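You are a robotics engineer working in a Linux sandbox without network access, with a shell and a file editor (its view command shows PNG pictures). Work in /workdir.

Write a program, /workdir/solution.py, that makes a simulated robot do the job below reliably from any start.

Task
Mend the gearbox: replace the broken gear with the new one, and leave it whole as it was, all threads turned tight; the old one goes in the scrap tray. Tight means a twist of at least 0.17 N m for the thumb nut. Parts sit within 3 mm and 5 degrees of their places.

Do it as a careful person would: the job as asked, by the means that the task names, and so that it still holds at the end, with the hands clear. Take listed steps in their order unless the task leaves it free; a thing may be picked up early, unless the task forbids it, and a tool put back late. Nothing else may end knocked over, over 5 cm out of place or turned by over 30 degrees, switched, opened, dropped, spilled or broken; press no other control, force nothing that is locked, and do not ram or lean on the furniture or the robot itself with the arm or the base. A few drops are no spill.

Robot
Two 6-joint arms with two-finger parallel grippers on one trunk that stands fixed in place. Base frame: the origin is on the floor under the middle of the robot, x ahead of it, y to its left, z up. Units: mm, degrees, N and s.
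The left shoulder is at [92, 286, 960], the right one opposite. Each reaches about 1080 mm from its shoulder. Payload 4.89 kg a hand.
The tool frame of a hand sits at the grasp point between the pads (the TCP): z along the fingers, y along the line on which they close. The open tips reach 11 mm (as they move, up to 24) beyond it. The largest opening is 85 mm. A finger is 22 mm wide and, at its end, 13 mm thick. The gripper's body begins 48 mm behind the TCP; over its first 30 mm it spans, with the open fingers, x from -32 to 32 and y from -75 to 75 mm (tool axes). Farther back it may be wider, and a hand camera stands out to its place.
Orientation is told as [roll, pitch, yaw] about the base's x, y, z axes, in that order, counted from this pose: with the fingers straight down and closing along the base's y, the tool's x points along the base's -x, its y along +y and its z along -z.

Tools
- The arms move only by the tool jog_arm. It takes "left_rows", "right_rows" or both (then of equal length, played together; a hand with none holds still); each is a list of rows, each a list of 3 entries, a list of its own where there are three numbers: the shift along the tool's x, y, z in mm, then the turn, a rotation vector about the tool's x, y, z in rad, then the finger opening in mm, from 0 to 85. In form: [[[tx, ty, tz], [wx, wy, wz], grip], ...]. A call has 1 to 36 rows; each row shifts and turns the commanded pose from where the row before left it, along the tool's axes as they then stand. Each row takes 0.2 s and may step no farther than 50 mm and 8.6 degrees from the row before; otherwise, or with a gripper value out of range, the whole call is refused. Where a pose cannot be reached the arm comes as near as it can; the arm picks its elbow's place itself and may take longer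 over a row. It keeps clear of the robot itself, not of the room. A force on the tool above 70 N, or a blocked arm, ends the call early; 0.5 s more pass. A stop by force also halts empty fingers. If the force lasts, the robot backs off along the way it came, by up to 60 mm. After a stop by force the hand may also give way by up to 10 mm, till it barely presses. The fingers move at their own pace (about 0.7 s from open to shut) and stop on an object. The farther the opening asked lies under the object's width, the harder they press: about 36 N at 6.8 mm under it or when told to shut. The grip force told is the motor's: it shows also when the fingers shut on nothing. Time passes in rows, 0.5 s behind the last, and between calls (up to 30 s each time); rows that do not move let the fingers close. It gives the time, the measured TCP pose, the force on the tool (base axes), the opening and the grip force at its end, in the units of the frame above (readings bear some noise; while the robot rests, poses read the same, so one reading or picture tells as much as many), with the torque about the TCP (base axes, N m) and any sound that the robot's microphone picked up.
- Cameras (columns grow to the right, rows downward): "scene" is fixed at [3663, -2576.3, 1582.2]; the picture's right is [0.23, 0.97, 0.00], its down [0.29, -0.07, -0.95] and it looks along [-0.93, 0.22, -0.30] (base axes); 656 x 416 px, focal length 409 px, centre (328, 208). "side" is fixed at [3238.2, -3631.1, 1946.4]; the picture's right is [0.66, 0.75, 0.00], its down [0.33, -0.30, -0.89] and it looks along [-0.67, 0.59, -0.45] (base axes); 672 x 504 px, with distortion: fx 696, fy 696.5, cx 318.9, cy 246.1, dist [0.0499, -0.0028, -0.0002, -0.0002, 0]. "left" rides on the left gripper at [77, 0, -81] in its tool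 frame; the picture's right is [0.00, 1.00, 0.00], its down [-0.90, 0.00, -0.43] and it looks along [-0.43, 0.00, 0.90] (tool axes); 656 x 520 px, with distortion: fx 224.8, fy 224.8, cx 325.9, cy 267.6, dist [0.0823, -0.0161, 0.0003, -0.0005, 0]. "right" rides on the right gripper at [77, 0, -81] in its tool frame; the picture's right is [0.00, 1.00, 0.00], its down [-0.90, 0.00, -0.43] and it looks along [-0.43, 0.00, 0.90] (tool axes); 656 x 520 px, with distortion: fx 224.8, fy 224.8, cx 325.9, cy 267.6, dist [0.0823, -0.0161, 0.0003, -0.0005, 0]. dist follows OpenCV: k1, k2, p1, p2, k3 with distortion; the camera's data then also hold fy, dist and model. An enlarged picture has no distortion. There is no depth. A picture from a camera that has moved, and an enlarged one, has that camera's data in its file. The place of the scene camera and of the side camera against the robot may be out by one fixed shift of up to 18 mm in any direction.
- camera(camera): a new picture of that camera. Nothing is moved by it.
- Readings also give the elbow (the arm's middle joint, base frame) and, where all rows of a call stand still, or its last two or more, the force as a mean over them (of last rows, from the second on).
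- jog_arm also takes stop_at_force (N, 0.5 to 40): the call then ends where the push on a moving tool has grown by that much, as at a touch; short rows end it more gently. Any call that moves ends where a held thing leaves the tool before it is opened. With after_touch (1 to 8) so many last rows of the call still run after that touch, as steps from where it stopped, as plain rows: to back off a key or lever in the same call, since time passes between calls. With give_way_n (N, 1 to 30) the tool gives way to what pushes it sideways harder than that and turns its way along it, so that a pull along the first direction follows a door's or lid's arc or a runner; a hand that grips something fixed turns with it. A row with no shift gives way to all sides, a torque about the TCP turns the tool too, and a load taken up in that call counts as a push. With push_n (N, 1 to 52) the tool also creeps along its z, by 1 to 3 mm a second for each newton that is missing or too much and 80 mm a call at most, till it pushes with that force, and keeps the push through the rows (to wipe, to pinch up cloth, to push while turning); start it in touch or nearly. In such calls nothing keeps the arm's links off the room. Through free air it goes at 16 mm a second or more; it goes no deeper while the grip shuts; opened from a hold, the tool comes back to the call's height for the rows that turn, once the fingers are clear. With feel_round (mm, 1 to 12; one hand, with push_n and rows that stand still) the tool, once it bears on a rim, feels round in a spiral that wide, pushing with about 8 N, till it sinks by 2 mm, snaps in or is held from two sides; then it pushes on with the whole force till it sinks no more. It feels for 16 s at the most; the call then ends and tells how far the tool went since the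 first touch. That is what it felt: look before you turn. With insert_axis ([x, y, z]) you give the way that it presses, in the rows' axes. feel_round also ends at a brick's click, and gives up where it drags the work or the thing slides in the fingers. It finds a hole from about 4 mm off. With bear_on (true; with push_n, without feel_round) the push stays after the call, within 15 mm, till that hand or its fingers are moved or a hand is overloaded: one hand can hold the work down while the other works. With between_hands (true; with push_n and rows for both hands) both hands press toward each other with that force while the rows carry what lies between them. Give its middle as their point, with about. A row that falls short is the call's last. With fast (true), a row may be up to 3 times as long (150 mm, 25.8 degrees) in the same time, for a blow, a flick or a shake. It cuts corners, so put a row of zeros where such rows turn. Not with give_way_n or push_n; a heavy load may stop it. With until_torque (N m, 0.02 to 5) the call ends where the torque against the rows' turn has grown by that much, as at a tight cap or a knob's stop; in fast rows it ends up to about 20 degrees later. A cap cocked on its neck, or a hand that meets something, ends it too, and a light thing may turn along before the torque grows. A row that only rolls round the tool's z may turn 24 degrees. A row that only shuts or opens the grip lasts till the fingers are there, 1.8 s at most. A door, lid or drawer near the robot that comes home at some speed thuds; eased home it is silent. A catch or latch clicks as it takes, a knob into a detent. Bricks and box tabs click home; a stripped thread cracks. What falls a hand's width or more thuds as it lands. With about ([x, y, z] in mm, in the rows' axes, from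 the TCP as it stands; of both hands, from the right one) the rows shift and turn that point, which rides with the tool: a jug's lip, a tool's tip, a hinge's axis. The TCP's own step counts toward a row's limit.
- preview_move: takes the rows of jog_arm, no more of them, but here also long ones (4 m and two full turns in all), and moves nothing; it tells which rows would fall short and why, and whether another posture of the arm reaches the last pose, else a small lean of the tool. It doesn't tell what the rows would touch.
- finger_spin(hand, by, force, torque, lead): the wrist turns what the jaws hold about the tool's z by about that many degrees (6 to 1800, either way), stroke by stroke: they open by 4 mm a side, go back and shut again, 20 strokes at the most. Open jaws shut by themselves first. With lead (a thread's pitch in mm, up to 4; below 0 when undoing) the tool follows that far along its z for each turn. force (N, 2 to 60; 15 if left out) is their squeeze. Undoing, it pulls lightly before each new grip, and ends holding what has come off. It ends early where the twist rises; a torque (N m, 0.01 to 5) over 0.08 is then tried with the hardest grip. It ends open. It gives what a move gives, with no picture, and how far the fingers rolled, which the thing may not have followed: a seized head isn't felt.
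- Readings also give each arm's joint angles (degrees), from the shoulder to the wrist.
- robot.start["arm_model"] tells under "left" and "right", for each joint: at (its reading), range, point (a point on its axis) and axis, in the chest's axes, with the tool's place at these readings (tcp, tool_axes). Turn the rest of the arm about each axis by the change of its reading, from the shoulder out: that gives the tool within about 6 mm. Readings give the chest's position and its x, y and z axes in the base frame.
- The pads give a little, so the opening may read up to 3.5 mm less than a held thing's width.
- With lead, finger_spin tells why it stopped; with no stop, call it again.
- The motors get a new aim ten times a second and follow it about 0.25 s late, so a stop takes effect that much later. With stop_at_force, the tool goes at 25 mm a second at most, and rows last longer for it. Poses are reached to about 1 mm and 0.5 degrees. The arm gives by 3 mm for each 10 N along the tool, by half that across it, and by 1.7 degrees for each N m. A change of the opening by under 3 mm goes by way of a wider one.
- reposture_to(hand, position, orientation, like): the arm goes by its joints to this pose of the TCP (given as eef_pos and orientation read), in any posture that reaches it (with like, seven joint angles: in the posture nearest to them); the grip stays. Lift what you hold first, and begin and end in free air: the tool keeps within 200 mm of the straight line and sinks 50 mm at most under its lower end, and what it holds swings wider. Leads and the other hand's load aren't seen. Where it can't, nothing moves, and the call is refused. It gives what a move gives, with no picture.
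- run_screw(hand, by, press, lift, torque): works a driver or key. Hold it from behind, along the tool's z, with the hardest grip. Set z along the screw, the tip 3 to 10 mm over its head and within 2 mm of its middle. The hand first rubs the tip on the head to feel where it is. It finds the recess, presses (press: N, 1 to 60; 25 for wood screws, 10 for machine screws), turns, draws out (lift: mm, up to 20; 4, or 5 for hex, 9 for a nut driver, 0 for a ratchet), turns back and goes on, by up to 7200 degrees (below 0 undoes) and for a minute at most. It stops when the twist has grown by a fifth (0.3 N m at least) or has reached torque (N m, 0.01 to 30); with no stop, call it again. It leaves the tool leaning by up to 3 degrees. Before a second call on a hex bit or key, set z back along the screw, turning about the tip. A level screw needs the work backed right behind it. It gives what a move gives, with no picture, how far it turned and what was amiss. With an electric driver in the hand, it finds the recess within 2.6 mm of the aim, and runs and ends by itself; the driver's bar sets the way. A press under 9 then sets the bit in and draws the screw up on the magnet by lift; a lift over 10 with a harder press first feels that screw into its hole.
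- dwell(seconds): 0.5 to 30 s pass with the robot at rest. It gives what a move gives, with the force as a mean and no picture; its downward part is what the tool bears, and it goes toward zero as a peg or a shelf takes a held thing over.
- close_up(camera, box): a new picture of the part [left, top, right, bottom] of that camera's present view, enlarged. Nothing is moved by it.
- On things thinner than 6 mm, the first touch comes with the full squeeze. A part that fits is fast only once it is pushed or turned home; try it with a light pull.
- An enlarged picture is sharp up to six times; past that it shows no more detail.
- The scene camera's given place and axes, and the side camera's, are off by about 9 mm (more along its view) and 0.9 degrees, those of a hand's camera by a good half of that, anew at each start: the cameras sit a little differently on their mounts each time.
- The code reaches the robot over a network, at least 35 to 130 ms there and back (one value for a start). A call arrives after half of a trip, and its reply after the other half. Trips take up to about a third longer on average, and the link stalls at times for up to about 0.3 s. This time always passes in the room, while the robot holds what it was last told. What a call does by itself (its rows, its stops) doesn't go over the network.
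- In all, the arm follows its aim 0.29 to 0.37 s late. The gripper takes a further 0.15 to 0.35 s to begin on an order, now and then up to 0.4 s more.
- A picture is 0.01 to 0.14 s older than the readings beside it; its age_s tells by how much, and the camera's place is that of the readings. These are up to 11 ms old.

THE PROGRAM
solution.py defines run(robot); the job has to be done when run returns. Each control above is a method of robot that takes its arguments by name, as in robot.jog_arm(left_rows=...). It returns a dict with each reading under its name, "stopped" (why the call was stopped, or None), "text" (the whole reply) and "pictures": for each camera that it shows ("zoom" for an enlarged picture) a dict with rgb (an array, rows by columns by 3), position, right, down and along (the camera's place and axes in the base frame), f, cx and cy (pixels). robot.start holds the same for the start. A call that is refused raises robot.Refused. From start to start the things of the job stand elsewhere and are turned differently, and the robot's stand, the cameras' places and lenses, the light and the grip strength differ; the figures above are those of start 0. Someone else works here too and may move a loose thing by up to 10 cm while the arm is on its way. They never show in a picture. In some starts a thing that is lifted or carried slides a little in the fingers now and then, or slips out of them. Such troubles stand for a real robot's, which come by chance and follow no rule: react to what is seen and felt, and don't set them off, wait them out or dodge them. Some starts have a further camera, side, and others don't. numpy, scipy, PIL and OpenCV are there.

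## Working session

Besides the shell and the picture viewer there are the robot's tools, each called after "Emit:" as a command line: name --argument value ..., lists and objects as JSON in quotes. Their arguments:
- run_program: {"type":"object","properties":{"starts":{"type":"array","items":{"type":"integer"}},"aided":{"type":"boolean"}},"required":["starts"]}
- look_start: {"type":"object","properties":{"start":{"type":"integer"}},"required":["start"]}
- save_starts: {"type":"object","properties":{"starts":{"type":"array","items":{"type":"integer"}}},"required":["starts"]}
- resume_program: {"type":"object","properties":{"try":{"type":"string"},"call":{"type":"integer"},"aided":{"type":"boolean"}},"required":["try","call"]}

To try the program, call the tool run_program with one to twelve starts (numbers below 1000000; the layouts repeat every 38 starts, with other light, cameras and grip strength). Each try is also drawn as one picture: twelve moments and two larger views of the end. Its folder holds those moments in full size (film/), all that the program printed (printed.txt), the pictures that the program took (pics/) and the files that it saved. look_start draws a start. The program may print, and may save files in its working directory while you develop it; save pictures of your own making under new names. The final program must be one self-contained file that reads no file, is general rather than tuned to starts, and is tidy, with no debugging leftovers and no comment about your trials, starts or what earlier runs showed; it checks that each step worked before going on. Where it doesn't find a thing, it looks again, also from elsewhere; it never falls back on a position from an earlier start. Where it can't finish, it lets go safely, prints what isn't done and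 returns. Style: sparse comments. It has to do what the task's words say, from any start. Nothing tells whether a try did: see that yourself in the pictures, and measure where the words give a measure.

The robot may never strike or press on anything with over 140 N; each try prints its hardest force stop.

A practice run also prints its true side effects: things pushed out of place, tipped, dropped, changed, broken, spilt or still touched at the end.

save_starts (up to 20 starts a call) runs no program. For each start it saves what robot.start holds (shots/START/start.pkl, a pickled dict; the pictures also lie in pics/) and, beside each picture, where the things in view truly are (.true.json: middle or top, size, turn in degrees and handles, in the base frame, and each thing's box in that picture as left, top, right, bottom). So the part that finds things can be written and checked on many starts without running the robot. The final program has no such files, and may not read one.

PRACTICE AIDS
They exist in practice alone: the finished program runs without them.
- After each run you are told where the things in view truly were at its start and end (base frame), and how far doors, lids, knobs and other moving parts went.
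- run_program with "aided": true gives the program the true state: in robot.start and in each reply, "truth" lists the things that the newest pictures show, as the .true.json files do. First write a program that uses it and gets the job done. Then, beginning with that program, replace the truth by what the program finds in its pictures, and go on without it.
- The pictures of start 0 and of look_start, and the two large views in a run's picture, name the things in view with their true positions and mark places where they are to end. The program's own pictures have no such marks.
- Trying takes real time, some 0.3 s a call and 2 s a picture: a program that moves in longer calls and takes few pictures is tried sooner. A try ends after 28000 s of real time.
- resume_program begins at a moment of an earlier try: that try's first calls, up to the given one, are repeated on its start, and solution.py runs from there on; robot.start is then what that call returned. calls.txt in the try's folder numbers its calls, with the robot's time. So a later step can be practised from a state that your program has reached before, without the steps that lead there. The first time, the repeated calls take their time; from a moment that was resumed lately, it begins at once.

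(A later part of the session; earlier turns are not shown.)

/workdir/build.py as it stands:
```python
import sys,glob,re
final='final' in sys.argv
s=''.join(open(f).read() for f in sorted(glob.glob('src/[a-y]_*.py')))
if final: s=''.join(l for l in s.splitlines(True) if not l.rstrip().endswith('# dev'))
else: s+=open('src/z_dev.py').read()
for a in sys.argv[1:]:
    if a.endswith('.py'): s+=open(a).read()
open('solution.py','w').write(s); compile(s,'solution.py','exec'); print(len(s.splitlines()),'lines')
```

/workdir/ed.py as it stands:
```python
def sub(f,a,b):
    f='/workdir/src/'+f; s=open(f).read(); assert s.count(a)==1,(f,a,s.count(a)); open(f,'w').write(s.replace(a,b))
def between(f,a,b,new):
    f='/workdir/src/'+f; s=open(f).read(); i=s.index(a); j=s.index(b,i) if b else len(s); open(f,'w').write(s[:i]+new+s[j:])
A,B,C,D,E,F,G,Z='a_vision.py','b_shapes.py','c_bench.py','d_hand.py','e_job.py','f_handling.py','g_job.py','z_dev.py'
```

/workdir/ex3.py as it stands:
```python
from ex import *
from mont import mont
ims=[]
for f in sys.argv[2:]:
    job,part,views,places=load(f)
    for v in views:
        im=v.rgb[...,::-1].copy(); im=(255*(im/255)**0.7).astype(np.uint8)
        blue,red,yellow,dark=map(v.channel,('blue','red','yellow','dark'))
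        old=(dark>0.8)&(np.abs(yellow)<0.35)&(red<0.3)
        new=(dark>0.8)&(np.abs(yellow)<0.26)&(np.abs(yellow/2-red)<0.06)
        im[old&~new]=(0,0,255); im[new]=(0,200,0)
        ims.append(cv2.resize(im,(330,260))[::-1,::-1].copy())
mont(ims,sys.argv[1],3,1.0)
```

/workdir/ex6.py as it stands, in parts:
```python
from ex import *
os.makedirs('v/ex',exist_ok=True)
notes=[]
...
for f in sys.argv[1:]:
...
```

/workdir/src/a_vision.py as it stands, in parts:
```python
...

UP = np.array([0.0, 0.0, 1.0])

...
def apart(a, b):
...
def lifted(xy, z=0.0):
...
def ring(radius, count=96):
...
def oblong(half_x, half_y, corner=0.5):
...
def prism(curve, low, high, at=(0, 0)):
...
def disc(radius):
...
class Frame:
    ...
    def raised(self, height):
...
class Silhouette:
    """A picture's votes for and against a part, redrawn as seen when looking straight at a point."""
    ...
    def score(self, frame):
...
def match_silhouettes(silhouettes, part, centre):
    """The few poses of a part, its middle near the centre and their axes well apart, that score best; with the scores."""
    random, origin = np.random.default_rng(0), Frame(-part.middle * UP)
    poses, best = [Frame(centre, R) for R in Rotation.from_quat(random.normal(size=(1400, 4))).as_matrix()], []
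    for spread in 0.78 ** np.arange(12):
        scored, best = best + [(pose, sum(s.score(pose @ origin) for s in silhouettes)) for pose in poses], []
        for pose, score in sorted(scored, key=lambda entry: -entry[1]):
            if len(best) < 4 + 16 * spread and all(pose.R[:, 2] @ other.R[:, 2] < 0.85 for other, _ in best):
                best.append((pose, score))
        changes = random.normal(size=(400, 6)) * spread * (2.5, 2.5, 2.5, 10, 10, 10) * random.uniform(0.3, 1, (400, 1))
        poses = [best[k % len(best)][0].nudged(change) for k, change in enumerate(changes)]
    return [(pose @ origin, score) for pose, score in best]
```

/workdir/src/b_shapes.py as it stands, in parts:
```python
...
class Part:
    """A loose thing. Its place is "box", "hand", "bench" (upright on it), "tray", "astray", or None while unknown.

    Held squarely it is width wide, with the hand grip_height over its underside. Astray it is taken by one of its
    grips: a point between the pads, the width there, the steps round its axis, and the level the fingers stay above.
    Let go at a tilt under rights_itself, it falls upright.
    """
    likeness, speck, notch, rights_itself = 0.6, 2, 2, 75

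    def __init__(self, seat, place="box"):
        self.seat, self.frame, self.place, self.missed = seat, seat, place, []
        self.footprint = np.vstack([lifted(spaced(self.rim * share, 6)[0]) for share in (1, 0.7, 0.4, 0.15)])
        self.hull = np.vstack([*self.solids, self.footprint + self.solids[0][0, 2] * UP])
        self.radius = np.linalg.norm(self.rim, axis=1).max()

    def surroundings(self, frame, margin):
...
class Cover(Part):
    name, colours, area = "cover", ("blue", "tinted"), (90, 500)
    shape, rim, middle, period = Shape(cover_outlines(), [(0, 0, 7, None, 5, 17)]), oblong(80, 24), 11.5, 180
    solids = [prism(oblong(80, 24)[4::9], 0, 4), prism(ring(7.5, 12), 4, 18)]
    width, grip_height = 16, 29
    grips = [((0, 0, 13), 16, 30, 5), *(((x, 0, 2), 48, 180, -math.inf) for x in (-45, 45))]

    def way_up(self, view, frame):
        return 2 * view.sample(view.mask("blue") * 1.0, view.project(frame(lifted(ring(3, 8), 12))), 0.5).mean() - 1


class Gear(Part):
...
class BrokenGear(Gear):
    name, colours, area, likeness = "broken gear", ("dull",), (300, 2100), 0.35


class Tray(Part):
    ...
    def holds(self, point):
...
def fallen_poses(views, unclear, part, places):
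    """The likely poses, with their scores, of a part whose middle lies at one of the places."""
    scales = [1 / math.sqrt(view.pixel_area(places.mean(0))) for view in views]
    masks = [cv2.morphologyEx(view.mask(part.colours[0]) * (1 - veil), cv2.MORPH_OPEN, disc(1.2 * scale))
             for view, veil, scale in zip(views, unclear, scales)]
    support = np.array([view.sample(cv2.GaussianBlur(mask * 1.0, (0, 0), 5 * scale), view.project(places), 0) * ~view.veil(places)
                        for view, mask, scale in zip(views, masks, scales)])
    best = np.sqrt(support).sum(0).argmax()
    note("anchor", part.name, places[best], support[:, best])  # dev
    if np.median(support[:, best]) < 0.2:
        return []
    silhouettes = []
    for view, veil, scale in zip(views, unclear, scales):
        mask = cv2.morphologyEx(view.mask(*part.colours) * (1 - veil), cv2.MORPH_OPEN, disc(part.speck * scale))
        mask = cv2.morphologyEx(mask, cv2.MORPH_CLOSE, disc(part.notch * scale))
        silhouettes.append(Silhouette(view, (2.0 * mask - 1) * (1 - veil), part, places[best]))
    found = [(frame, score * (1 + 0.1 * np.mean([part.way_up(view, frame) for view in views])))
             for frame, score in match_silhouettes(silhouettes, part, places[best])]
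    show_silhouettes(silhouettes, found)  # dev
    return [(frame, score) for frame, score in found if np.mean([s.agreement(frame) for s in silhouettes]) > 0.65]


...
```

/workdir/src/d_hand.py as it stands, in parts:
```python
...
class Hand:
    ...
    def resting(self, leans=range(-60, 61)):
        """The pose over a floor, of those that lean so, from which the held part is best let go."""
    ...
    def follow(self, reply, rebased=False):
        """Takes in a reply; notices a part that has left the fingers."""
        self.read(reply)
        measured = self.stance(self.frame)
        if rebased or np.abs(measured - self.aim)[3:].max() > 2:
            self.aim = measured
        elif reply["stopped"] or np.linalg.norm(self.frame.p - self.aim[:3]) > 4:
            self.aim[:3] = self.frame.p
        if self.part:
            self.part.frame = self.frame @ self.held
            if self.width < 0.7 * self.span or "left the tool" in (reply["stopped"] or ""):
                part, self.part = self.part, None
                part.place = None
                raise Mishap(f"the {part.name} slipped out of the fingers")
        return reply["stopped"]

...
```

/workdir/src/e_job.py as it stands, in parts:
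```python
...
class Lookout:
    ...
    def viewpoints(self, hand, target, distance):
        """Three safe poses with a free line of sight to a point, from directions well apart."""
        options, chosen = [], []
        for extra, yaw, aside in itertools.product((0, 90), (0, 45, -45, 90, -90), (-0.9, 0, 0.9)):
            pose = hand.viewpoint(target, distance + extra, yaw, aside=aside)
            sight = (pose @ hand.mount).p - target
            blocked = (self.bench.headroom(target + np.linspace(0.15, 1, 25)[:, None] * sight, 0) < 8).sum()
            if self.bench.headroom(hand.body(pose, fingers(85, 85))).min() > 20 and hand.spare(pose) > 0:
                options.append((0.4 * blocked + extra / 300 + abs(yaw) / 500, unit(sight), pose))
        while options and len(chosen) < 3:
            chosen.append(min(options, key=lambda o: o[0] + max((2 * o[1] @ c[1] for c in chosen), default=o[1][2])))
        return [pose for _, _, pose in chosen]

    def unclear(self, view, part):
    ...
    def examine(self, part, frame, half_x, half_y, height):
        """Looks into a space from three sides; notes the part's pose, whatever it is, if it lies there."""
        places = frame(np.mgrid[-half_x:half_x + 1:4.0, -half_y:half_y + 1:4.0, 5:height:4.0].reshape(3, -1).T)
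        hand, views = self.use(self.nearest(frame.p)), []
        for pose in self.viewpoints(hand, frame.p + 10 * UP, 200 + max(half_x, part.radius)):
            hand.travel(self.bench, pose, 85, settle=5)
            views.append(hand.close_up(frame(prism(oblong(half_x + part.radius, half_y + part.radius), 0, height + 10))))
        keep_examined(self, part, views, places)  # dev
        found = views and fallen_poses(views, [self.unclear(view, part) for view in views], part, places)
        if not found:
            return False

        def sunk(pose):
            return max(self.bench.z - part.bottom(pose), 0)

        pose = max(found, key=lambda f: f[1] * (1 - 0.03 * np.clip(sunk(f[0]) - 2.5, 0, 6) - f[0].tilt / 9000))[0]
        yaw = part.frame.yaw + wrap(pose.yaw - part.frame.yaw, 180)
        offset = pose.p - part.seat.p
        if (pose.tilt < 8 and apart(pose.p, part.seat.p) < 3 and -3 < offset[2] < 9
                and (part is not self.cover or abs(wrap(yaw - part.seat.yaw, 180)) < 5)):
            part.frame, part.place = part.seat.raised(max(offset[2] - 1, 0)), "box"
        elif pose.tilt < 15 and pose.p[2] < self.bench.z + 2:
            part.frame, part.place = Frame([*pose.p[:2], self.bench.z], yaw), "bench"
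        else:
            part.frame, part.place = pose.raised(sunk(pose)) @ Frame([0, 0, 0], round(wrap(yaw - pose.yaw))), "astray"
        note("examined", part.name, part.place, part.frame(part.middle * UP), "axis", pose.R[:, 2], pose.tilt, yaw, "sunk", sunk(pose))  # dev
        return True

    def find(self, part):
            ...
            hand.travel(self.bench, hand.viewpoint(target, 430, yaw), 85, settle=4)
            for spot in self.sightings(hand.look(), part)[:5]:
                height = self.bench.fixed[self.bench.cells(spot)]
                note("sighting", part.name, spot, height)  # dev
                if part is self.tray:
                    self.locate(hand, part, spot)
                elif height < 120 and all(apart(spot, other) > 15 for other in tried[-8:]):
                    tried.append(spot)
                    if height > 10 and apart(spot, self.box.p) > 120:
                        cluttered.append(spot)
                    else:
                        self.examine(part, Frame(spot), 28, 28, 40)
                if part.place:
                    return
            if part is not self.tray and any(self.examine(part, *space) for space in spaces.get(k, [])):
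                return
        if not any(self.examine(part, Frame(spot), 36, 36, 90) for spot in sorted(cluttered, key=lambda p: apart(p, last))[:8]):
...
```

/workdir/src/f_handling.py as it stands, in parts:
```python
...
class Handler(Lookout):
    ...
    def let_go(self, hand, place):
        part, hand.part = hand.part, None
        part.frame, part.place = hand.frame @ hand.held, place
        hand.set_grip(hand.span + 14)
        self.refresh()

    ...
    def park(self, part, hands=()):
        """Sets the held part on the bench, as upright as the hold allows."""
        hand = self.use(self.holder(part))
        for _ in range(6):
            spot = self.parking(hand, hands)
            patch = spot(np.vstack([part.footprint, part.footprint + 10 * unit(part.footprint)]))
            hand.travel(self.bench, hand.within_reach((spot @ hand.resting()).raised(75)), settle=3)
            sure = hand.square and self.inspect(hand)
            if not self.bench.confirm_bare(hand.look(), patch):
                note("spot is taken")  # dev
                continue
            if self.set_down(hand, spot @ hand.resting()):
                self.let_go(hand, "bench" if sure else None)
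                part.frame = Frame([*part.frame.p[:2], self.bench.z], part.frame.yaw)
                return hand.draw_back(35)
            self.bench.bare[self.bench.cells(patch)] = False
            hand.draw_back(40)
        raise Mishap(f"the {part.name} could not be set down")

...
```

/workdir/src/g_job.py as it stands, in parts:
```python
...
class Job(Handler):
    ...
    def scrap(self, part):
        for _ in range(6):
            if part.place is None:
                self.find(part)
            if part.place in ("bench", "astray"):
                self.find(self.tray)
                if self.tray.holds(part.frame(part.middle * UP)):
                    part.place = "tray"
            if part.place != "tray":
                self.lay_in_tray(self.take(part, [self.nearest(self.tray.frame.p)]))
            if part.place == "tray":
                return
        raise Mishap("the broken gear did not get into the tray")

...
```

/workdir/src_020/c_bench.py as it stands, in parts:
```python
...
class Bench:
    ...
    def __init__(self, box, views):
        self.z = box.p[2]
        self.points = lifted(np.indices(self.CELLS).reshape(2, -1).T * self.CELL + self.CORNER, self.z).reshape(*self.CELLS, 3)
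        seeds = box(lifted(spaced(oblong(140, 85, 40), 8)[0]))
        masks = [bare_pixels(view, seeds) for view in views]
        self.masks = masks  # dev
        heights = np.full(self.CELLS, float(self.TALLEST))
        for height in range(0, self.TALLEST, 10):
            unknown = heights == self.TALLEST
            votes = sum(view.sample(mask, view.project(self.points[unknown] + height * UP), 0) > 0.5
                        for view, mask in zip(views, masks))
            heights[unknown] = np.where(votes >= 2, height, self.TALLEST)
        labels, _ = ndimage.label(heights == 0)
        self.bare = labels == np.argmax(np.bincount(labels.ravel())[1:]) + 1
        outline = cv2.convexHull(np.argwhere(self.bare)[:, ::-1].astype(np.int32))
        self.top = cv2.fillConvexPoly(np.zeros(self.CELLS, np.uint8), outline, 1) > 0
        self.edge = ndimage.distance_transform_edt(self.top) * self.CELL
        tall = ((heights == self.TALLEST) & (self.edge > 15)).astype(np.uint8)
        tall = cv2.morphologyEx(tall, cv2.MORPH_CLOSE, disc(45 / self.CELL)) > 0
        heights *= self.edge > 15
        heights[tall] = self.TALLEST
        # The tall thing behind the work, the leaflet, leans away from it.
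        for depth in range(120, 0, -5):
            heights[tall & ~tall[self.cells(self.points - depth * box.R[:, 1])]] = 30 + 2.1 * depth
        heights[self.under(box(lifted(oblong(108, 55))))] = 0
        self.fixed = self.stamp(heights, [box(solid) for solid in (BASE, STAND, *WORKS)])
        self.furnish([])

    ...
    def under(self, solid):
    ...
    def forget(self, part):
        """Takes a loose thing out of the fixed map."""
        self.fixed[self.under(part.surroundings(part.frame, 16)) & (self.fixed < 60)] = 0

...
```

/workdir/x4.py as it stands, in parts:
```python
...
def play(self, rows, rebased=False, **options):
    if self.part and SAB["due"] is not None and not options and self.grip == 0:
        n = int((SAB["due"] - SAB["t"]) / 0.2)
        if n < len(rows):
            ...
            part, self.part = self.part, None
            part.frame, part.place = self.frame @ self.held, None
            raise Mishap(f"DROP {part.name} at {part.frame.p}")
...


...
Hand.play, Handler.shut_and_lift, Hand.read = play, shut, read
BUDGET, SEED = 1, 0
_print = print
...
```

View /workdir/v/a.png

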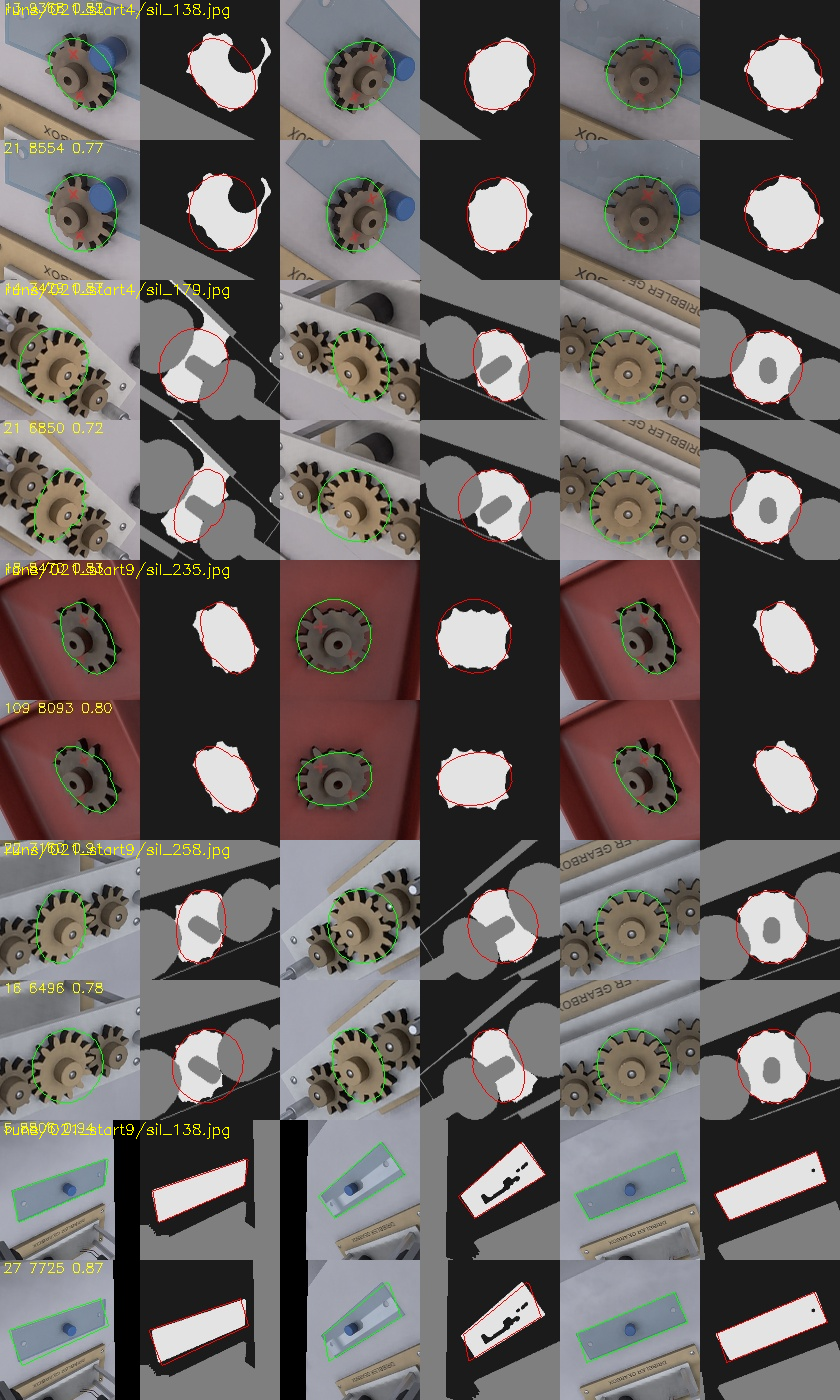

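```bash
cd /workdir && python - <<'EOF'
from ed import *
between(B,'    masks = [cv2.morphologyEx(view.mask(part.colours[0])','    support =','''    usable = [1 - veil * part.confusable for veil in unclear]
    masks = [cv2.morphologyEx(view.mask(part.colours[0]) * use, cv2.MORPH_OPEN, disc(1.2 * scale))
             for view, use, scale in zip(views, usable, scales)]
''')
between(B,'    for view, veil, scale in zip(views, unclear, scales):\n        mask = cv2.morph','    found = [(frame','''    for view, veil, use, scale in zip(views, unclear, usable, scales):
        mask = cv2.morphologyEx(view.mask(*part.colours) * use, cv2.MORPH_OPEN, disc(part.speck * scale))
        mask = cv2.morphologyEx(mask, cv2.MORPH_CLOSE, disc(part.notch * scale))
        silhouettes.append(Silhouette(view, np.where(mask, 1.0, veil - 1.0), part, places[best]))
''')
sub(B,'likeness, speck, notch, rights_itself = 0.6, 2, 2, 75','likeness, speck, notch, confusable, rights_itself = 0.6, 2, 2, True, 75')
sub(B,'''name, colours, area = "cover", ("blue", "tinted"), (90, 500)''','''name, colours, area, confusable = "cover", ("blue", "tinted"), (90, 500), False''')
sub(B,'''(300, 2100), 0.35
''','''(300, 2100), 0.35
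    solids = [prism(ring(21, 20), 0, 6), Gear.solids[1]]
''')
sub(A,'''        scored, best = best + [(pose, sum(s.score(pose @ origin) for s in silhouettes)) for pose in poses], []
''','''        # Most things come to lie flat, so a level pose counts for a little more.
        scored = best + [(pose, sum(s.score(pose @ origin) for s in silhouettes) * (1 + LEVEL * pose.R[2, 2] ** 40)) for pose in poses]
        best = []
''')
sub(A,'UP = np.array','LEVEL = 0.05\nUP = np.array')
sub(E,'itertools.product((0, 90), (0, 45','itertools.product((0, 80, 160), (0, 45')
sub(E,'''            chosen.append(min(options, key=lambda o: o[0] + max((2 * o[1] @ c[1] for c in chosen), default=o[1][2])))
''','''            chosen.append(min(options, key=lambda o: o[0] + max((2 * o[1] @ c[1] for c in chosen), default=o[1][2])))
            options = [o for o in options if o[1] @ chosen[-1][1] < 0.97]
''')
EOF
sed -i 's/^os.makedirs/S["LEVEL"]=float(os.environ.get("LEVEL",0.05))\nos.makedirs/' ex6.py
ls runs/021_start{4,9}/exam_* | wc -l; for L in 0 0.05 0.1; do echo LEVEL $L; LEVEL=$L python ex6.py runs/021_start4/exam_{121,138,179,199,234}.pkl runs/021_start9/exam_{138,158,235,258,278,314}.pkl runs/020_start9/exam_056.pkl runs/020_start8/exam_{081,210}.pkl 2>&1| cut -c1-150; done
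```

```text
42
LEVEL 0
4/exam_121 ver [0] [0.7 0.6 0.7] [ 0.3 -0.7 -0.8] t1 s8083 | [-1.5 -0.1 -0. ] t31 s6781 [0.93, 0.81] 3.2s
4/exam_138 ear [0] [0.7 0.8 0.9] [ 0.6  0.8 -1.5] t4 s9421 | [ 1.7 -2.2 -1.2] t36 s8406 [0.8, 0.7] 2.3s
4/exam_179 ear [0] [0.7 0.6 0.8] [-1.  -0.6  1. ] t3 s8775 | [-2.9 -2.4  0.8] t35 s8363 [0.85, 0.75] 2.5s
4/exam_199 ear [0] [1. 1. 1.] [-0.3 -0.1 -0. ] t2 s11437 | [-0.4 -0.3 -9.3] t177 s9354 [0.95, 0.95] 3.3s
4/exam_234 ver [0] [0.7 0.7 0.7] [ 0.3 -0.  -1.3] t2 s8303 | [-3.6 -2.5 -4.6] t30 s6830 [0.97, 0.88] 3.1s
9/exam_138 ver [0] [0.7 0.6 0.7] [0.4 0.2 2. ] t5 s8806 | [-2.9 -0.1 -0.4] t27 s7725 [0.94, 0.87] 3.1s
9/exam_158 ver [0] [0.7 0.6 0.7] [ 0.3  1.1 -0. ] t3 s9150 | [-0.6  4.3 -0.9] t161 s6933 [0.95, 0.77] 3.2s
9/exam_235 ear [0] [0.7 0.8 0.7] [ 1.4 -0.6 -0.4] t12 s8827 | [ 0.   2.8 -7.5] t106 s8082 [0.88, 0.74] 3.2s
9/exam_258 ear [0] [0.6 0.7 0.8] [-0.3  1.7  3.2] t13 s8397 | [-0.4  3.3  0.5] t29 s8360 [0.87, 0.86] 2.8s
9/exam_278 ear [0] [1.  0.9 1. ] [ 0.6  0.4 -1.8] t2 s12325 | [-1.2 -1.7 -2. ] t30 s10376 [0.96, 0.7] 2.5s
9/exam_314 ver [0] [0.7 0.7 0.7] [-0.2  2.7  2.3] t3 s7913 | [-4.6 -0.2  1.5] t29 s6773 [0.98, 0.89] 2.8s
9/exam_056 nut [10] [0.9 0.9 0.8] [ 0.6  0.9 -1.3] t6 s7474 | [ 0.5 -0.3 -1. ] t37 s7152 [0.83, 0.82] 2.4s
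8/exam_081 nut [0] [0.9 0.9 0.9] [-1.3  0.7 -1.9] t6 s8126 | [-2.5  1.5  1. ] t136 s7695 [0.97, 0.93] 2.1s
8/exam_210 nut [90] [0.6 0.9 0.9] [-0.1  0.7 -1.5] t91 s5621 | [-1.9 -1.7 -2.3] t87 s4853 [0.83, 0.83] 3.6s
LEVEL 0.05
4/exam_121 ver [0] [0.7 0.6 0.7] [ 0.5  1.5 -0.1] t3 s8381 | [-2.4  1.  -2. ] t30 s6549 [0.93, 0.82] 2.9s
4/exam_138 ear [0] [0.7 0.8 0.9] [ 0.6  0.8 -1.4] t3 s9882 | [-2.2 -0.2 -2.9] t31 s8540 [0.8, 0.7] 2.8s
4/exam_179 ear [0] [0.7 0.6 0.8] [-1.5 -1.1  2.1] t3 s9083 | [-1.5 -2.6 -1.7] t35 s8458 [0.82, 0.81] 3.0s
4/exam_199 ear [0] [1. 1. 1.] [-0.4 -0.2 -0. ] t1 s12004 | [-0.3 -0.4 -9.2] t179 s9823 [0.96, 0.96] 2.9s
4/exam_234 ver [0] [0.7 0.7 0.7] [-0.1  0.5 -0.5] t2 s8651 | [-4.  -0.9 -3.9] t30 s6917 [0.97, 0.89] 3.1s
9/exam_138 ver [0] [0.7 0.6 0.7] [0.5 2.7 1.2] t3 s9149 | [-3.2  0.4 -0.4] t29 s7498 [0.93, 0.85] 3.1s
9/exam_158 ver [0] [0.7 0.6 0.7] [-0.2  2.2  1.2] t3 s9498 | [-3.   1.4 -2.5] t29 s7664 [0.95, 0.85] 3.2s
9/exam_235 ear [0] [0.7 0.8 0.7] [ 1.3 -0.8 -0.4] t11 s9052 | [ 0.2  2.7 -7.7] t106 s8162 [0.89, 0.75] 2.7s
9/exam_258 ear [0] [0.6 0.7 0.8] [0.1 1.6 3.2] t12 s8608 | [-0.8  2.7 -1.6] t24 s8554 [0.88, 0.93] 2.7s
9/exam_278 ear [0] [1.  0.9 1. ] [ 0.6  0.4 -1.7] t1 s12952 | [-1.9  2.1 -2.5] t31 s10754 [0.96, 0.72] 3.2s
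9/exam_314 ver [0] [0.7 0.7 0.7] [-0.2  2.4  2.2] t3 s8294 | [-4.  -0.3  1.7] t29 s6778 [0.98, 0.88] 2.6s
9/exam_056 nut [10] [0.9 0.9 0.8] [ 0.4  1.  -1.2] t3 s7810 | [ 0.3  0.1 -0.8] t38 s6951 [0.83, 0.82] 3.1s
8/exam_081 nut [0] [0.9 0.9 0.9] [-1.4  0.7 -1.8] t1 s8556 | [-2.2  1.6  1. ] t139 s7718 [0.96, 0.94] 2.7s
8/exam_210 nut [90] [0.6 0.9 0.9] [-0.1  0.7 -1.5] t91 s5621 | [-1.9 -1.7 -2.3] t87 s4853 [0.83, 0.83] 3.0s
LEVEL 0.1
4/exam_121 ver [0] [0.7 0.6 0.7] [ 0.5  1.5 -0.1] t3 s8757 | [-2.2  1.1 -1.7] t29 s6618 [0.93, 0.81] 3.0s
4/exam_138 ear [0] [0.7 0.8 0.9] [ 0.9  1.  -1.5] t1 s10305 | [ 0.2  1.  -9.9] t179 s8450 [0.79, 0.8] 3.2s
4/exam_179 ear [0] [0.7 0.6 0.8] [-1.  -0.8  1.2] t1 s9664 | [-1.7 -3.8 -1.7] t39 s8207 [0.84, 0.76] 2.9s
4/exam_199 ear [0] [1. 1. 1.] [-0.  -0.2 -0.2] t1 s12567 | [-0.2 -0.4 -9.1] t179 s10289 [0.95, 0.96] 3.1s
4/exam_234 ver [0] [0.7 0.7 0.7] [ 0.2 -0.4 -1.1] t1 s9086 | [-4.3  1.5 -2.8] t178 s6873 [0.97, 0.8] 2.6s
9/exam_138 ver [0] [0.7 0.6 0.7] [0.2 1.1 1.2] t3 s9718 | [-3.3 -0.2 -0.6] t29 s7509 [0.94, 0.86] 3.0s
9/exam_158 ver [0] [0.7 0.6 0.7] [0.  2.9 1.1] t2 s9878 | [-4.   0.4 -1.9] t30 s7623 [0.94, 0.86] 3.3s
9/exam_235 ear [0] [0.7 0.8 0.7] [ 1.7 -1.  -0.9] t9 s9309 | [-0.7  4.8 -5.2] t108 s8028 [0.88, 0.76] 2.4s
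9/exam_258 ear [0] [0.6 0.7 0.8] [-1.2  1.6  3.9] t1 s9197 | [-2.1  3.9 -0.3] t33 s8312 [0.87, 0.87] 3.0s
9/exam_278 ear [0] [1.  0.9 1. ] [ 0.5  0.2 -1.5] t1 s13568 | [  0.4   0.4 -11. ] t180 s11084 [0.96, 0.96] 2.9s
9/exam_314 ver [0] [0.7 0.7 0.7] [-0.5  2.5  2.3] t2 s8681 | [-3.   1.9 -1.5] t178 s6798 [0.98, 0.8] 2.7s
9/exam_056 nut [10] [0.9 0.9 0.8] [ 0.5  1.2 -1.4] t1 s8168 | [0.4 1.2 2.5] t179 s7058 [0.82, 0.82] 2.6s
8/exam_081 nut [0] [0.9 0.9 0.9] [-1.4  0.6 -1.7] t1 s8936 | [-2.2  1.6  1. ] t139 s7718 [0.95, 0.94] 2.8s
8/exam_210 nut [90] [0.6 0.9 0.9] [-0.1  0.7 -1.5] t91 s5621 | [-1.9 -1.7 -2.3] t87 s4853 [0.83, 0.83] 3.0s
```

```bash
cd /workdir && python - <<'EOF'
from ed import *
sub(A,'LEVEL = 0.05\n','')
sub(A,'LEVEL * pose','0.08 * pose')
sub(E,'apart(pose.p, part.seat.p) < 3 and','apart(pose.p, part.seat.p) < 4 and')
sub(E,'pose.p[2] < self.bench.z + 2:','pose.p[2] < self.bench.z + 3 and not self.tray.holds(pose.p):')
sub(E,'if height > 10 and apart(spot, self.box.p) > 120:','if height > 10 and min(apart(spot, self.box.p), apart(spot, self.tray.frame.p) + 50) > 120:')
sub(C,'''        heights[self.under(box(lifted(oblong(108, 55))))] = 0
''','''        gearbox = self.under(box(lifted(oblong(108, 55))))
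        heights[gearbox], self.lasting = 0, tall | gearbox
''')
sub(C,'& (self.fixed < 60)] = 0','& ~self.lasting] = 0')
sub(B,'self.seat, self.frame, self.place, self.missed = seat, seat, place, []','self.seat, self.frame, self.place, self.missed, self.fell = seat, seat, place, [], False')
sub(D,'''                part.place = None
                raise''','''                part.place, part.fell = None, True
                raise''')
sub(F,'part.frame, part.place = hand.frame @ hand.held, place','part.frame, part.place, part.fell = hand.frame @ hand.held, place, False')
sub(G,'''                if self.tray.holds(part.frame(part.middle * UP)):
''','''                # One that has fallen into the tray is laid down anew, if it can be taken.
                if self.tray.holds(part.frame(part.middle * UP)) and (part.missed or not part.fell):
''')
sub(F,'(spot @ hand.resting()).raised(75)','(spot @ hand.resting()).raised(60)')
EOF
sed -i 's/part.frame, part.place = self.frame @ self.held, None/part.frame, part.place, part.fell = self.frame @ self.held, None, True/; s/BUDGET, SEED = 1, 0/BUDGET, SEED = 1, 1/' x4.py
python build.py x4.py
```

```text
1733 lines
```

Emit:
run_program --starts '[9,2,11]' --aided true

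```text
start 9: the program ran to its end; ended at 1558 s after 385 calls; force stops 0; side effects: none; picture: runs/022_start9/film.png
truly, at the start (base frame, mm): small gear middle [840.0, 137.0, 842.0], turned -72.0 degrees; small gear middle [840.0, 63.0, 842.0], turned -72.0 degrees; new gear middle [755.0, -141.0, 747.0], turned -125.0 degrees; gear cover middle [840.0, 100.0, 860.0], turned -90.0 degrees; thumb nut middle [840.0, 168.0, 862.0], turned -90.0 degrees; thumb nut middle [840.0, 32.0, 862.0], turned -90.0 degrees; broken gear middle [840.0, 100.0, 842.0], turned -90.0 degrees; scrap top [944.0, 395.0, 744.0], turned -82.0 degrees
truly, at the end (base frame, mm): small gear middle [840.0, 137.0, 842.0], turned -72.0 degrees; small gear middle [840.0, 63.0, 842.0], turned -72.0 degrees; new gear middle [840.0, 100.0, 842.0], turned -38.0 degrees; gear cover middle [840.0, 100.0, 860.0], turned -90.0 degrees; thumb nut middle [840.0, 168.0, 862.0], turned -62.0 degrees; thumb nut middle [840.0, 32.0, 862.0], turned -29.0 degrees; broken gear middle [947.0, 396.0, 751.0], turned -43.0 degrees; scrap top [944.0, 395.0, 744.0], turned -82.0 degrees
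The gearbox is mended.

start 2: the program ran to its end; ended at 739 s after 255 calls; force stops 0; side effects: none; picture: runs/022_start2/film.png
truly, at the start (base frame, mm): small gear middle [840.0, 36.0, 842.0], turned -72.0 degrees; small gear middle [840.0, -37.0, 842.0], turned -72.0 degrees; new gear middle [736.0, 105.0, 747.0], turned 92.0 degrees; gear cover middle [840.0, 0.0, 860.0], turned -90.0 degrees; thumb nut middle [840.0, 68.0, 862.0], turned -90.0 degrees; thumb nut middle [840.0, -68.0, 862.0], turned -90.0 degrees; broken gear middle [840.0, 0.0, 842.0], turned -90.0 degrees; scrap top [855.0, 222.0, 744.0], turned -93.0 degrees
truly, at the end (base frame, mm): small gear middle [840.0, 36.0, 842.0], turned -72.0 degrees; small gear middle [840.0, -37.0, 842.0], turned -72.0 degrees; new gear middle [736.0, 105.0, 747.0], turned 92.0 degrees; gear cover middle [840.0, 0.0, 860.0], turned -90.0 degrees; thumb nut middle [827.0, 157.0, 752.0], turned -3.0 degrees; thumb nut middle [840.0, -68.0, 862.0], turned -90.0 degrees; broken gear middle [840.0, 0.0, 842.0], turned -90.0 degrees; scrap top [854.0, 222.0, 744.0], turned -93.0 degrees
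Not done: taking off the first thumb nut; taking off the second thumb nut; taking off the cover; putting the broken gear in the scrap tray; fitting the new gear; fitting the cover; tightening the first thumb nut; tightening the second thumb nut

start 11: the program ran to its end; ended at 1821 s after 606 calls; force stops 0; side effects: none; picture: runs/022_start11/film.png
truly, at the start (base frame, mm): small gear middle [790.0, -64.0, 842.0], turned -72.0 degrees; small gear middle [790.0, -137.0, 842.0], turned -72.0 degrees; new gear middle [696.0, -53.0, 747.0], turned 127.0 degrees; gear cover middle [790.0, -100.0, 860.0], turned -90.0 degrees; thumb nut middle [790.0, -32.0, 862.0], turned -90.0 degrees; thumb nut middle [790.0, -168.0, 862.0], turned -90.0 degrees; broken gear middle [790.0, -100.0, 842.0], turned -90.0 degrees; scrap top [750.0, 172.0, 744.0], turned -60.0 degrees; orange ball middle [755.0, -480.0, 765.0], turned -155.0 degrees; scrap tray middle [750.0, 172.0, 754.0], turned -60.0 degrees
truly, at the end (base frame, mm): small gear middle [790.0, -137.0, 842.0], turned -72.0 degrees; gear cover middle [790.0, -100.0, 860.0], turned -90.0 degrees; thumb nut middle [790.0, -168.0, 868.0], turned -118.0 degrees; broken gear middle [751.0, 176.0, 751.0], turned -52.0 degrees; scrap top [749.0, 173.0, 744.0], turned -60.0 degrees
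Not done: tightening the second thumb nut
```

```bash
cd /workdir; python lr.py 022_start9 0 9999 MISHAP,===,examined,Traceback | cut -c1-150 | grep -v STEP; echo; python lr.py 022_start2 0 130 MISHAP,examined,sighting,anchor,silh,grasp | cut -c1-150 | head -30; echo;  python lr.py 022_start11 0 9999 MISHAP,===,examined,Traceback | cut -c1-150 | tail -32
```

```text
[46] MISHAP DROP thumb nut at [826.1 206.7 880.9 ] 
[56] examined thumb nut astray [828.44 350.1 744.05] axis [-0.01 0. -1. ] 179.62 14.46 sunk 0.17  TRUE 828, 349, 746 t180
[76] examined thumb nut astray [801. 269.79 751.48] axis [ 0.5 -0.86 -0.03] 91.79 -151.78 sunk 0.77  TRUE 800, 271, 752 t90
[96] examined thumb nut bench [802.18 281.51 747.77] axis [-0.02 0. 1. ] 0.99 -204.60 sunk 1.50  TRUE 801, 281, 746 t0
[106] MISHAP DROP thumb nut at [812.9 -17.9 871.9 ] 
[117] examined thumb nut astray [817.13 -40.37 744.34] axis [ 0.02 0.02 -1. ] 178.21 -11.12 sunk 0.18  TRUE 817, -41, 746 t180
[139] examined thumb nut astray [793.29 -61.39 751.74] axis [ 0.63 0.76 -0.14] 98.19 99.83 sunk 0.75  TRUE 792, -63, 752 t90
[161] examined thumb nut bench [787.77 -67.88 747.77] axis [-0.01 -0.01 1. ] 0.92 -198.87 sunk 1.60  TRUE 787, -69, 746 t0
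[184] MISHAP DROP broken gear at [946.1 393.9 784.1] 
[194] examined broken gear astray [945.45 394.35 748.23] axis [-0.08 -0.14 0.99] 9.31 -76.23 sunk 0  TRUE 946, 394, 751 t0
[221] MISHAP DROP new gear at [840.6 101.6 861.9] 
[231] examined new gear bench [1009.92 126.45 744.37] axis [0.03 0.01 1. ] 1.74 -3.40 sunk 0.76  TRUE 1009, 126, 747 t0
[255] examined new gear bench [925.87 255.43 744.37] axis [0.01 0.01 1. ] 0.65 -0.26 sunk 0.97  TRUE 925, 255, 747 t0
[279] MISHAP DROP cover at [841.4 100.6 872.3] 
[289] examined cover box [840.4 100.65 863.96] axis [ 0.04 -0.01 1. ] 2.20 -90.01 sunk 0  TRUE 840, 100, 860 t0
[310] MISHAP DROP thumb nut at [827.3 204.9 882.5] 
[320] examined thumb nut bench [828.99 252.39 747.77] axis [0.01 0.01 1. ] 0.62 -203.95 sunk 1.66  TRUE 828, 251, 746 t0
[348] MISHAP DROP thumb nut at [840.6 32.6 874.3] 
[364] examined thumb nut box [840.34 32.65 868. ] axis [ 0.05 -0.03 1. ] 3.40 -201.37 sunk 0  TRUE 840, 32, 868 t0

[36] sighting scrap tray [854.6 221.6 739.8] 80.0 
[37] grasp thumb nut left [840.6 67.5 881.3 -15.0 0. 0. ] cost -29.9 spare 53.3 24.5 True 
[47] MISHAP DROP thumb nut at [822.5 88.6 883.0] 
[51] sighting thumb nut [829.5 156.1 739.8] 0.0 
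[57] anchor thumb nut [825.56 152.11 756.82] [0.2 0.91 0.74]  TRUE 827, 157, 752 t90
[57] silhouette [821.9 151.85 757.72] 126.55 2250.46 0.55 
[57] silhouette [831.44 151.93 757.27] 127.98 1991.55 0.52 
[64] anchor thumb nut [836.53 -36.46 850.82] [0.45 0.29 0.5 ]  TRUE 840, -68, 862 t0
[64] silhouette [848.89 -35.65 846.22] 110.41 -575.36 0.43 
[64] silhouette [838.02 -42.17 841.56] 67.54 -639.76 0.39 
[67] sighting thumb nut [828.7 157.9 739.8] 0.0 
[69] sighting thumb nut [851.1 101.0 739.8] 8.0 
[75] anchor thumb nut [843.14 129.05 776.82] [0. 0. 0.56]  TRUE 827, 157, 752 t90
[83] anchor thumb nut [808.67 128.57 772.82] [0. 0.82 0. ]  TRUE 827, 157, 752 t90
[90] anchor thumb nut [812.51 -56.44 764.82] [0.09 0. 0.02]  TRUE 840, -68, 862 t0
[96] anchor thumb nut [868.53 -40.48 752.82] [0.05 0.2 0. ]  TRUE 840, -68, 862 t0
[102] anchor thumb nut [832.49 -81.45 772.82] [0.21 0.16 0. ]  TRUE 840, -68, 862 t0
[105] sighting thumb nut [842.6 102.7 739.8] 0.0 
[105] sighting thumb nut [828.2 155.4 739.8] 0.0 
[105] sighting thumb nut [ 859.4 -182.9 739.8] 0.0 
[112] anchor thumb nut [ 839.46 -154.96 776.82] [0. 0. 0.]  TRUE 840, -68, 862 t0
[116] sighting thumb nut [829.7 162.1 739.8] 0.0 
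[119] sighting thumb nut [844.5 285.7 739.8] 0.0 
[125] anchor thumb nut [872.58 285.73 744.82] [0. 0. 0.44]  TRUE 827, 157, 752 t90
[125] sighting thumb nut [ 936.7 -261.3 739.8] 0.0 

[37] === STEP 0 
[48] MISHAP DROP thumb nut at [790.0 -20.0 885.8 ] 
[59] examined thumb nut astray [824.8 117.71 751.25] axis [-0.57 -0.33 0.76] 40.90 87.10 sunk 2.61  TRUE 827, 118, 746 t0
[62] MISHAP the thumb nut was not taken: the fingers met something 
[72] examined thumb nut bench [826.91 118.38 748.04] axis [-0.01 0. 1. ] 0.82 168.57 sunk 1.14  TRUE 827, 118, 746 t0
[72] === STEP 1 
[86] MISHAP DROP thumb nut at [ 760.2 -254.9 753.2] 
[96] examined thumb nut astray [ 728.55 -264.85 744.25] axis [-0. -0. -1.] 179.96 176.61 sunk 0.02  TRUE 729, -265, 746 t180
[116] examined thumb nut astray [ 763.44 -244.76 744.43] axis [ 0.01 0.01 -1. ] 179.21 -27.57 sunk 0  TRUE 764, -245, 746 t180
[136] examined thumb nut astray [ 771.7 -238.41 744.46] axis [-0. -0.02 -1. ] 178.95 168.82 sunk 0.14  TRUE 772, -239, 746 t180
[156] examined thumb nut astray [ 759.84 -254.86 751.96] axis [ 0.53 0.85 -0.08] 94.41 -41.85 sunk 1.21  TRUE 759, -257, 752 t90
[176] examined thumb nut bench [ 752.79 -267.74 748.04] axis [ 0. -0.01 1. ] 0.87 -17.85 sunk 1.66  TRUE 753, -268, 746 t0
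[176] === STEP 2 
[186] MISHAP DROP cover at [ 910.4 -179.9 754.3] 
[196] examined cover bench [ 911.04 -180.94 751.14] axis [0.04 0. 1. ] 2.57 -89.14 sunk 0.74  TRUE 911, -180, 749 t0
[196] === STEP 3 
[205] MISHAP DROP broken gear at [750.2 174.4 783.2] 
[216] examined broken gear astray [749.91 174.63 748.69] axis [-0. 0.08 1. ] 4.46 -189.77 sunk 0  TRUE 751, 174, 751 t0
[233] === STEP 4 
[246] MISHAP DROP new gear at [ 788.5 -100.0 859.5] 
[256] examined new gear bench [ 651.28 -110.78 744.64] axis [0.02 0.01 1. ] 1.19 156.12 sunk 1.06  TRUE 652, -111, 747 t0
[272] === STEP 5 
[280] MISHAP DROP cover at [ 909.5 -178.7 881.1] 
[290] examined cover bench [ 911.67 -178.24 751.14] axis [0.06 0.01 1. ] 3.48 -90.50 sunk 2.16  TRUE 912, -180, 749 t0
[306] === STEP 6 
[315] MISHAP DROP thumb nut at [788.6 -31.3 877.0] 
[326] examined thumb nut box [789.73 -31.87 867.97] axis [0.04 0.03 1. ] 2.60 -125.07 sunk 0  TRUE 790, -32, 868 t0
[344] === STEP 7 
[352] MISHAP DROP thumb nut at [ 790.2 -167.7 879.4] 
[481] MISHAP the thumb nut is not in sight 
[605] MISHAP the thumb nut is not in sight 
```

```bash
cd /workdir && python lr.py 022_start11 352 366 anchor,silh; python mont.py v/a.png 1 1.0 runs/022_start2/sil_057.jpg runs/022_start11/sil_059.jpg runs/022_start11/sil_36*.jpg;  python ex3.py v/b.png runs/022_start2/exam_057.pkl runs/022_start11/exam_36*.pkl; python mont.py v/c.png 1 1.0 v/a.png v/b.png
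```

```text
[363] anchor thumb nut [675.97 128.4 776.64] [0. 0. 0.]  TRUE 790, -32, 862 t0
```

View /workdir/v/c.png

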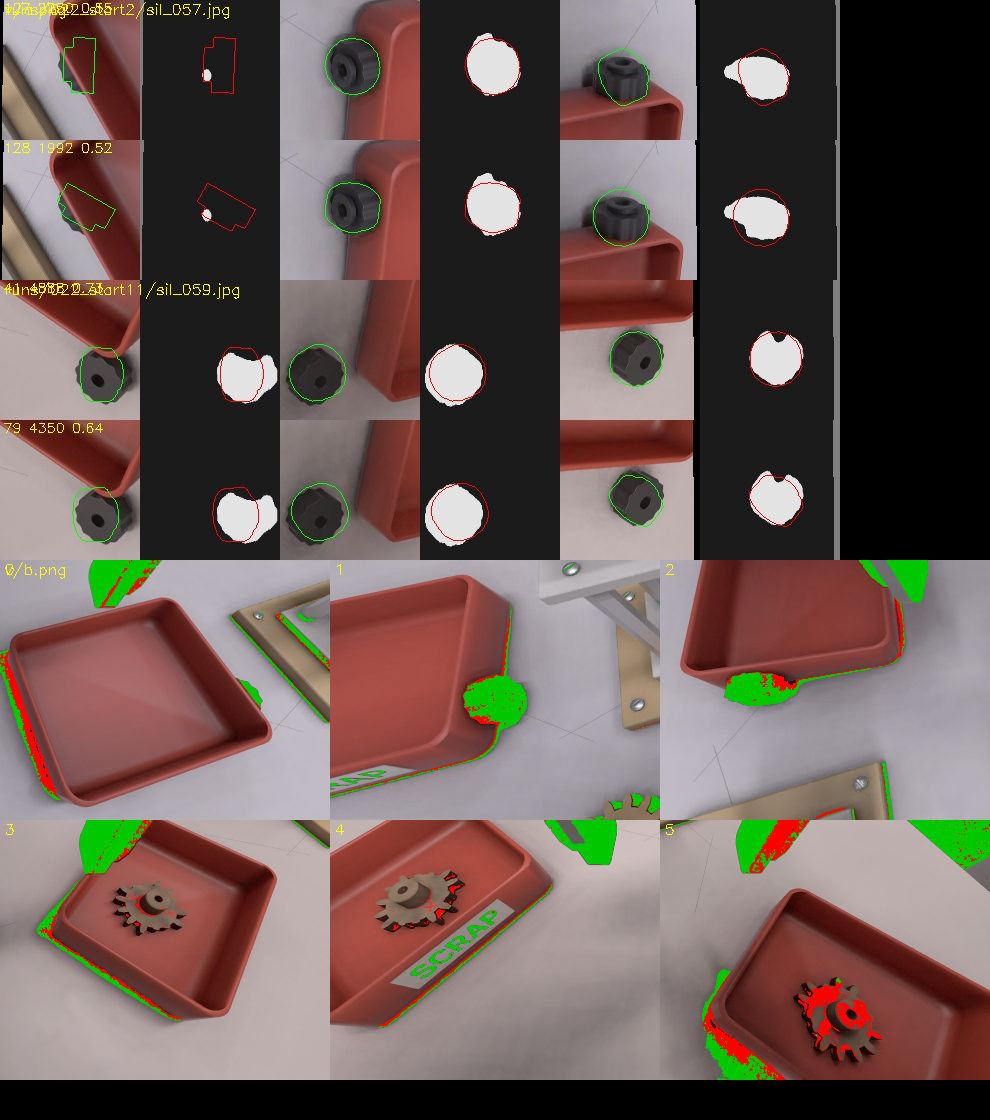

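```bash
cd /workdir && python lr.py 022_start11 352 385 anchor,silh,sighting; ls runs/022_start11/sil_3[5-9]*; python mont.py v/a.png 1 1.0 runs/022_start11/sil_37*.jpg runs/022_start11/sil_326.jpg;  python ex3.py v/b.png runs/022_start11/exam_37*.pkl; python mont.py v/c.png 1 1.0 v/a.png v/b.png
```

```text
[356] sighting thumb nut [703.9 156.4 739.6] 0.0 
[363] anchor thumb nut [675.97 128.4 776.64] [0. 0. 0.]  TRUE 790, -32, 862 t0
[370] anchor thumb nut [789.62 -99.87 838.64] [0.59 0.63 0.72]  TRUE 790, -32, 862 t0
[370] silhouette [ 795.83 -100.13 843.78] 140.13 2231.66 0.57 
[370] silhouette [787.17 -94.73 832.86] 41.27 2168.03 0.56 
[372] sighting thumb nut [789.7 94.0 739.6] 0.0 
[379] anchor thumb nut [761.74 66.05 744.64] [0. 0. 0.]  TRUE 790, -32, 862 t0
[382] sighting thumb nut [ 830.3 -224.7 739.6] 0.0 
runs/022_start11/sil_370.jpg
```

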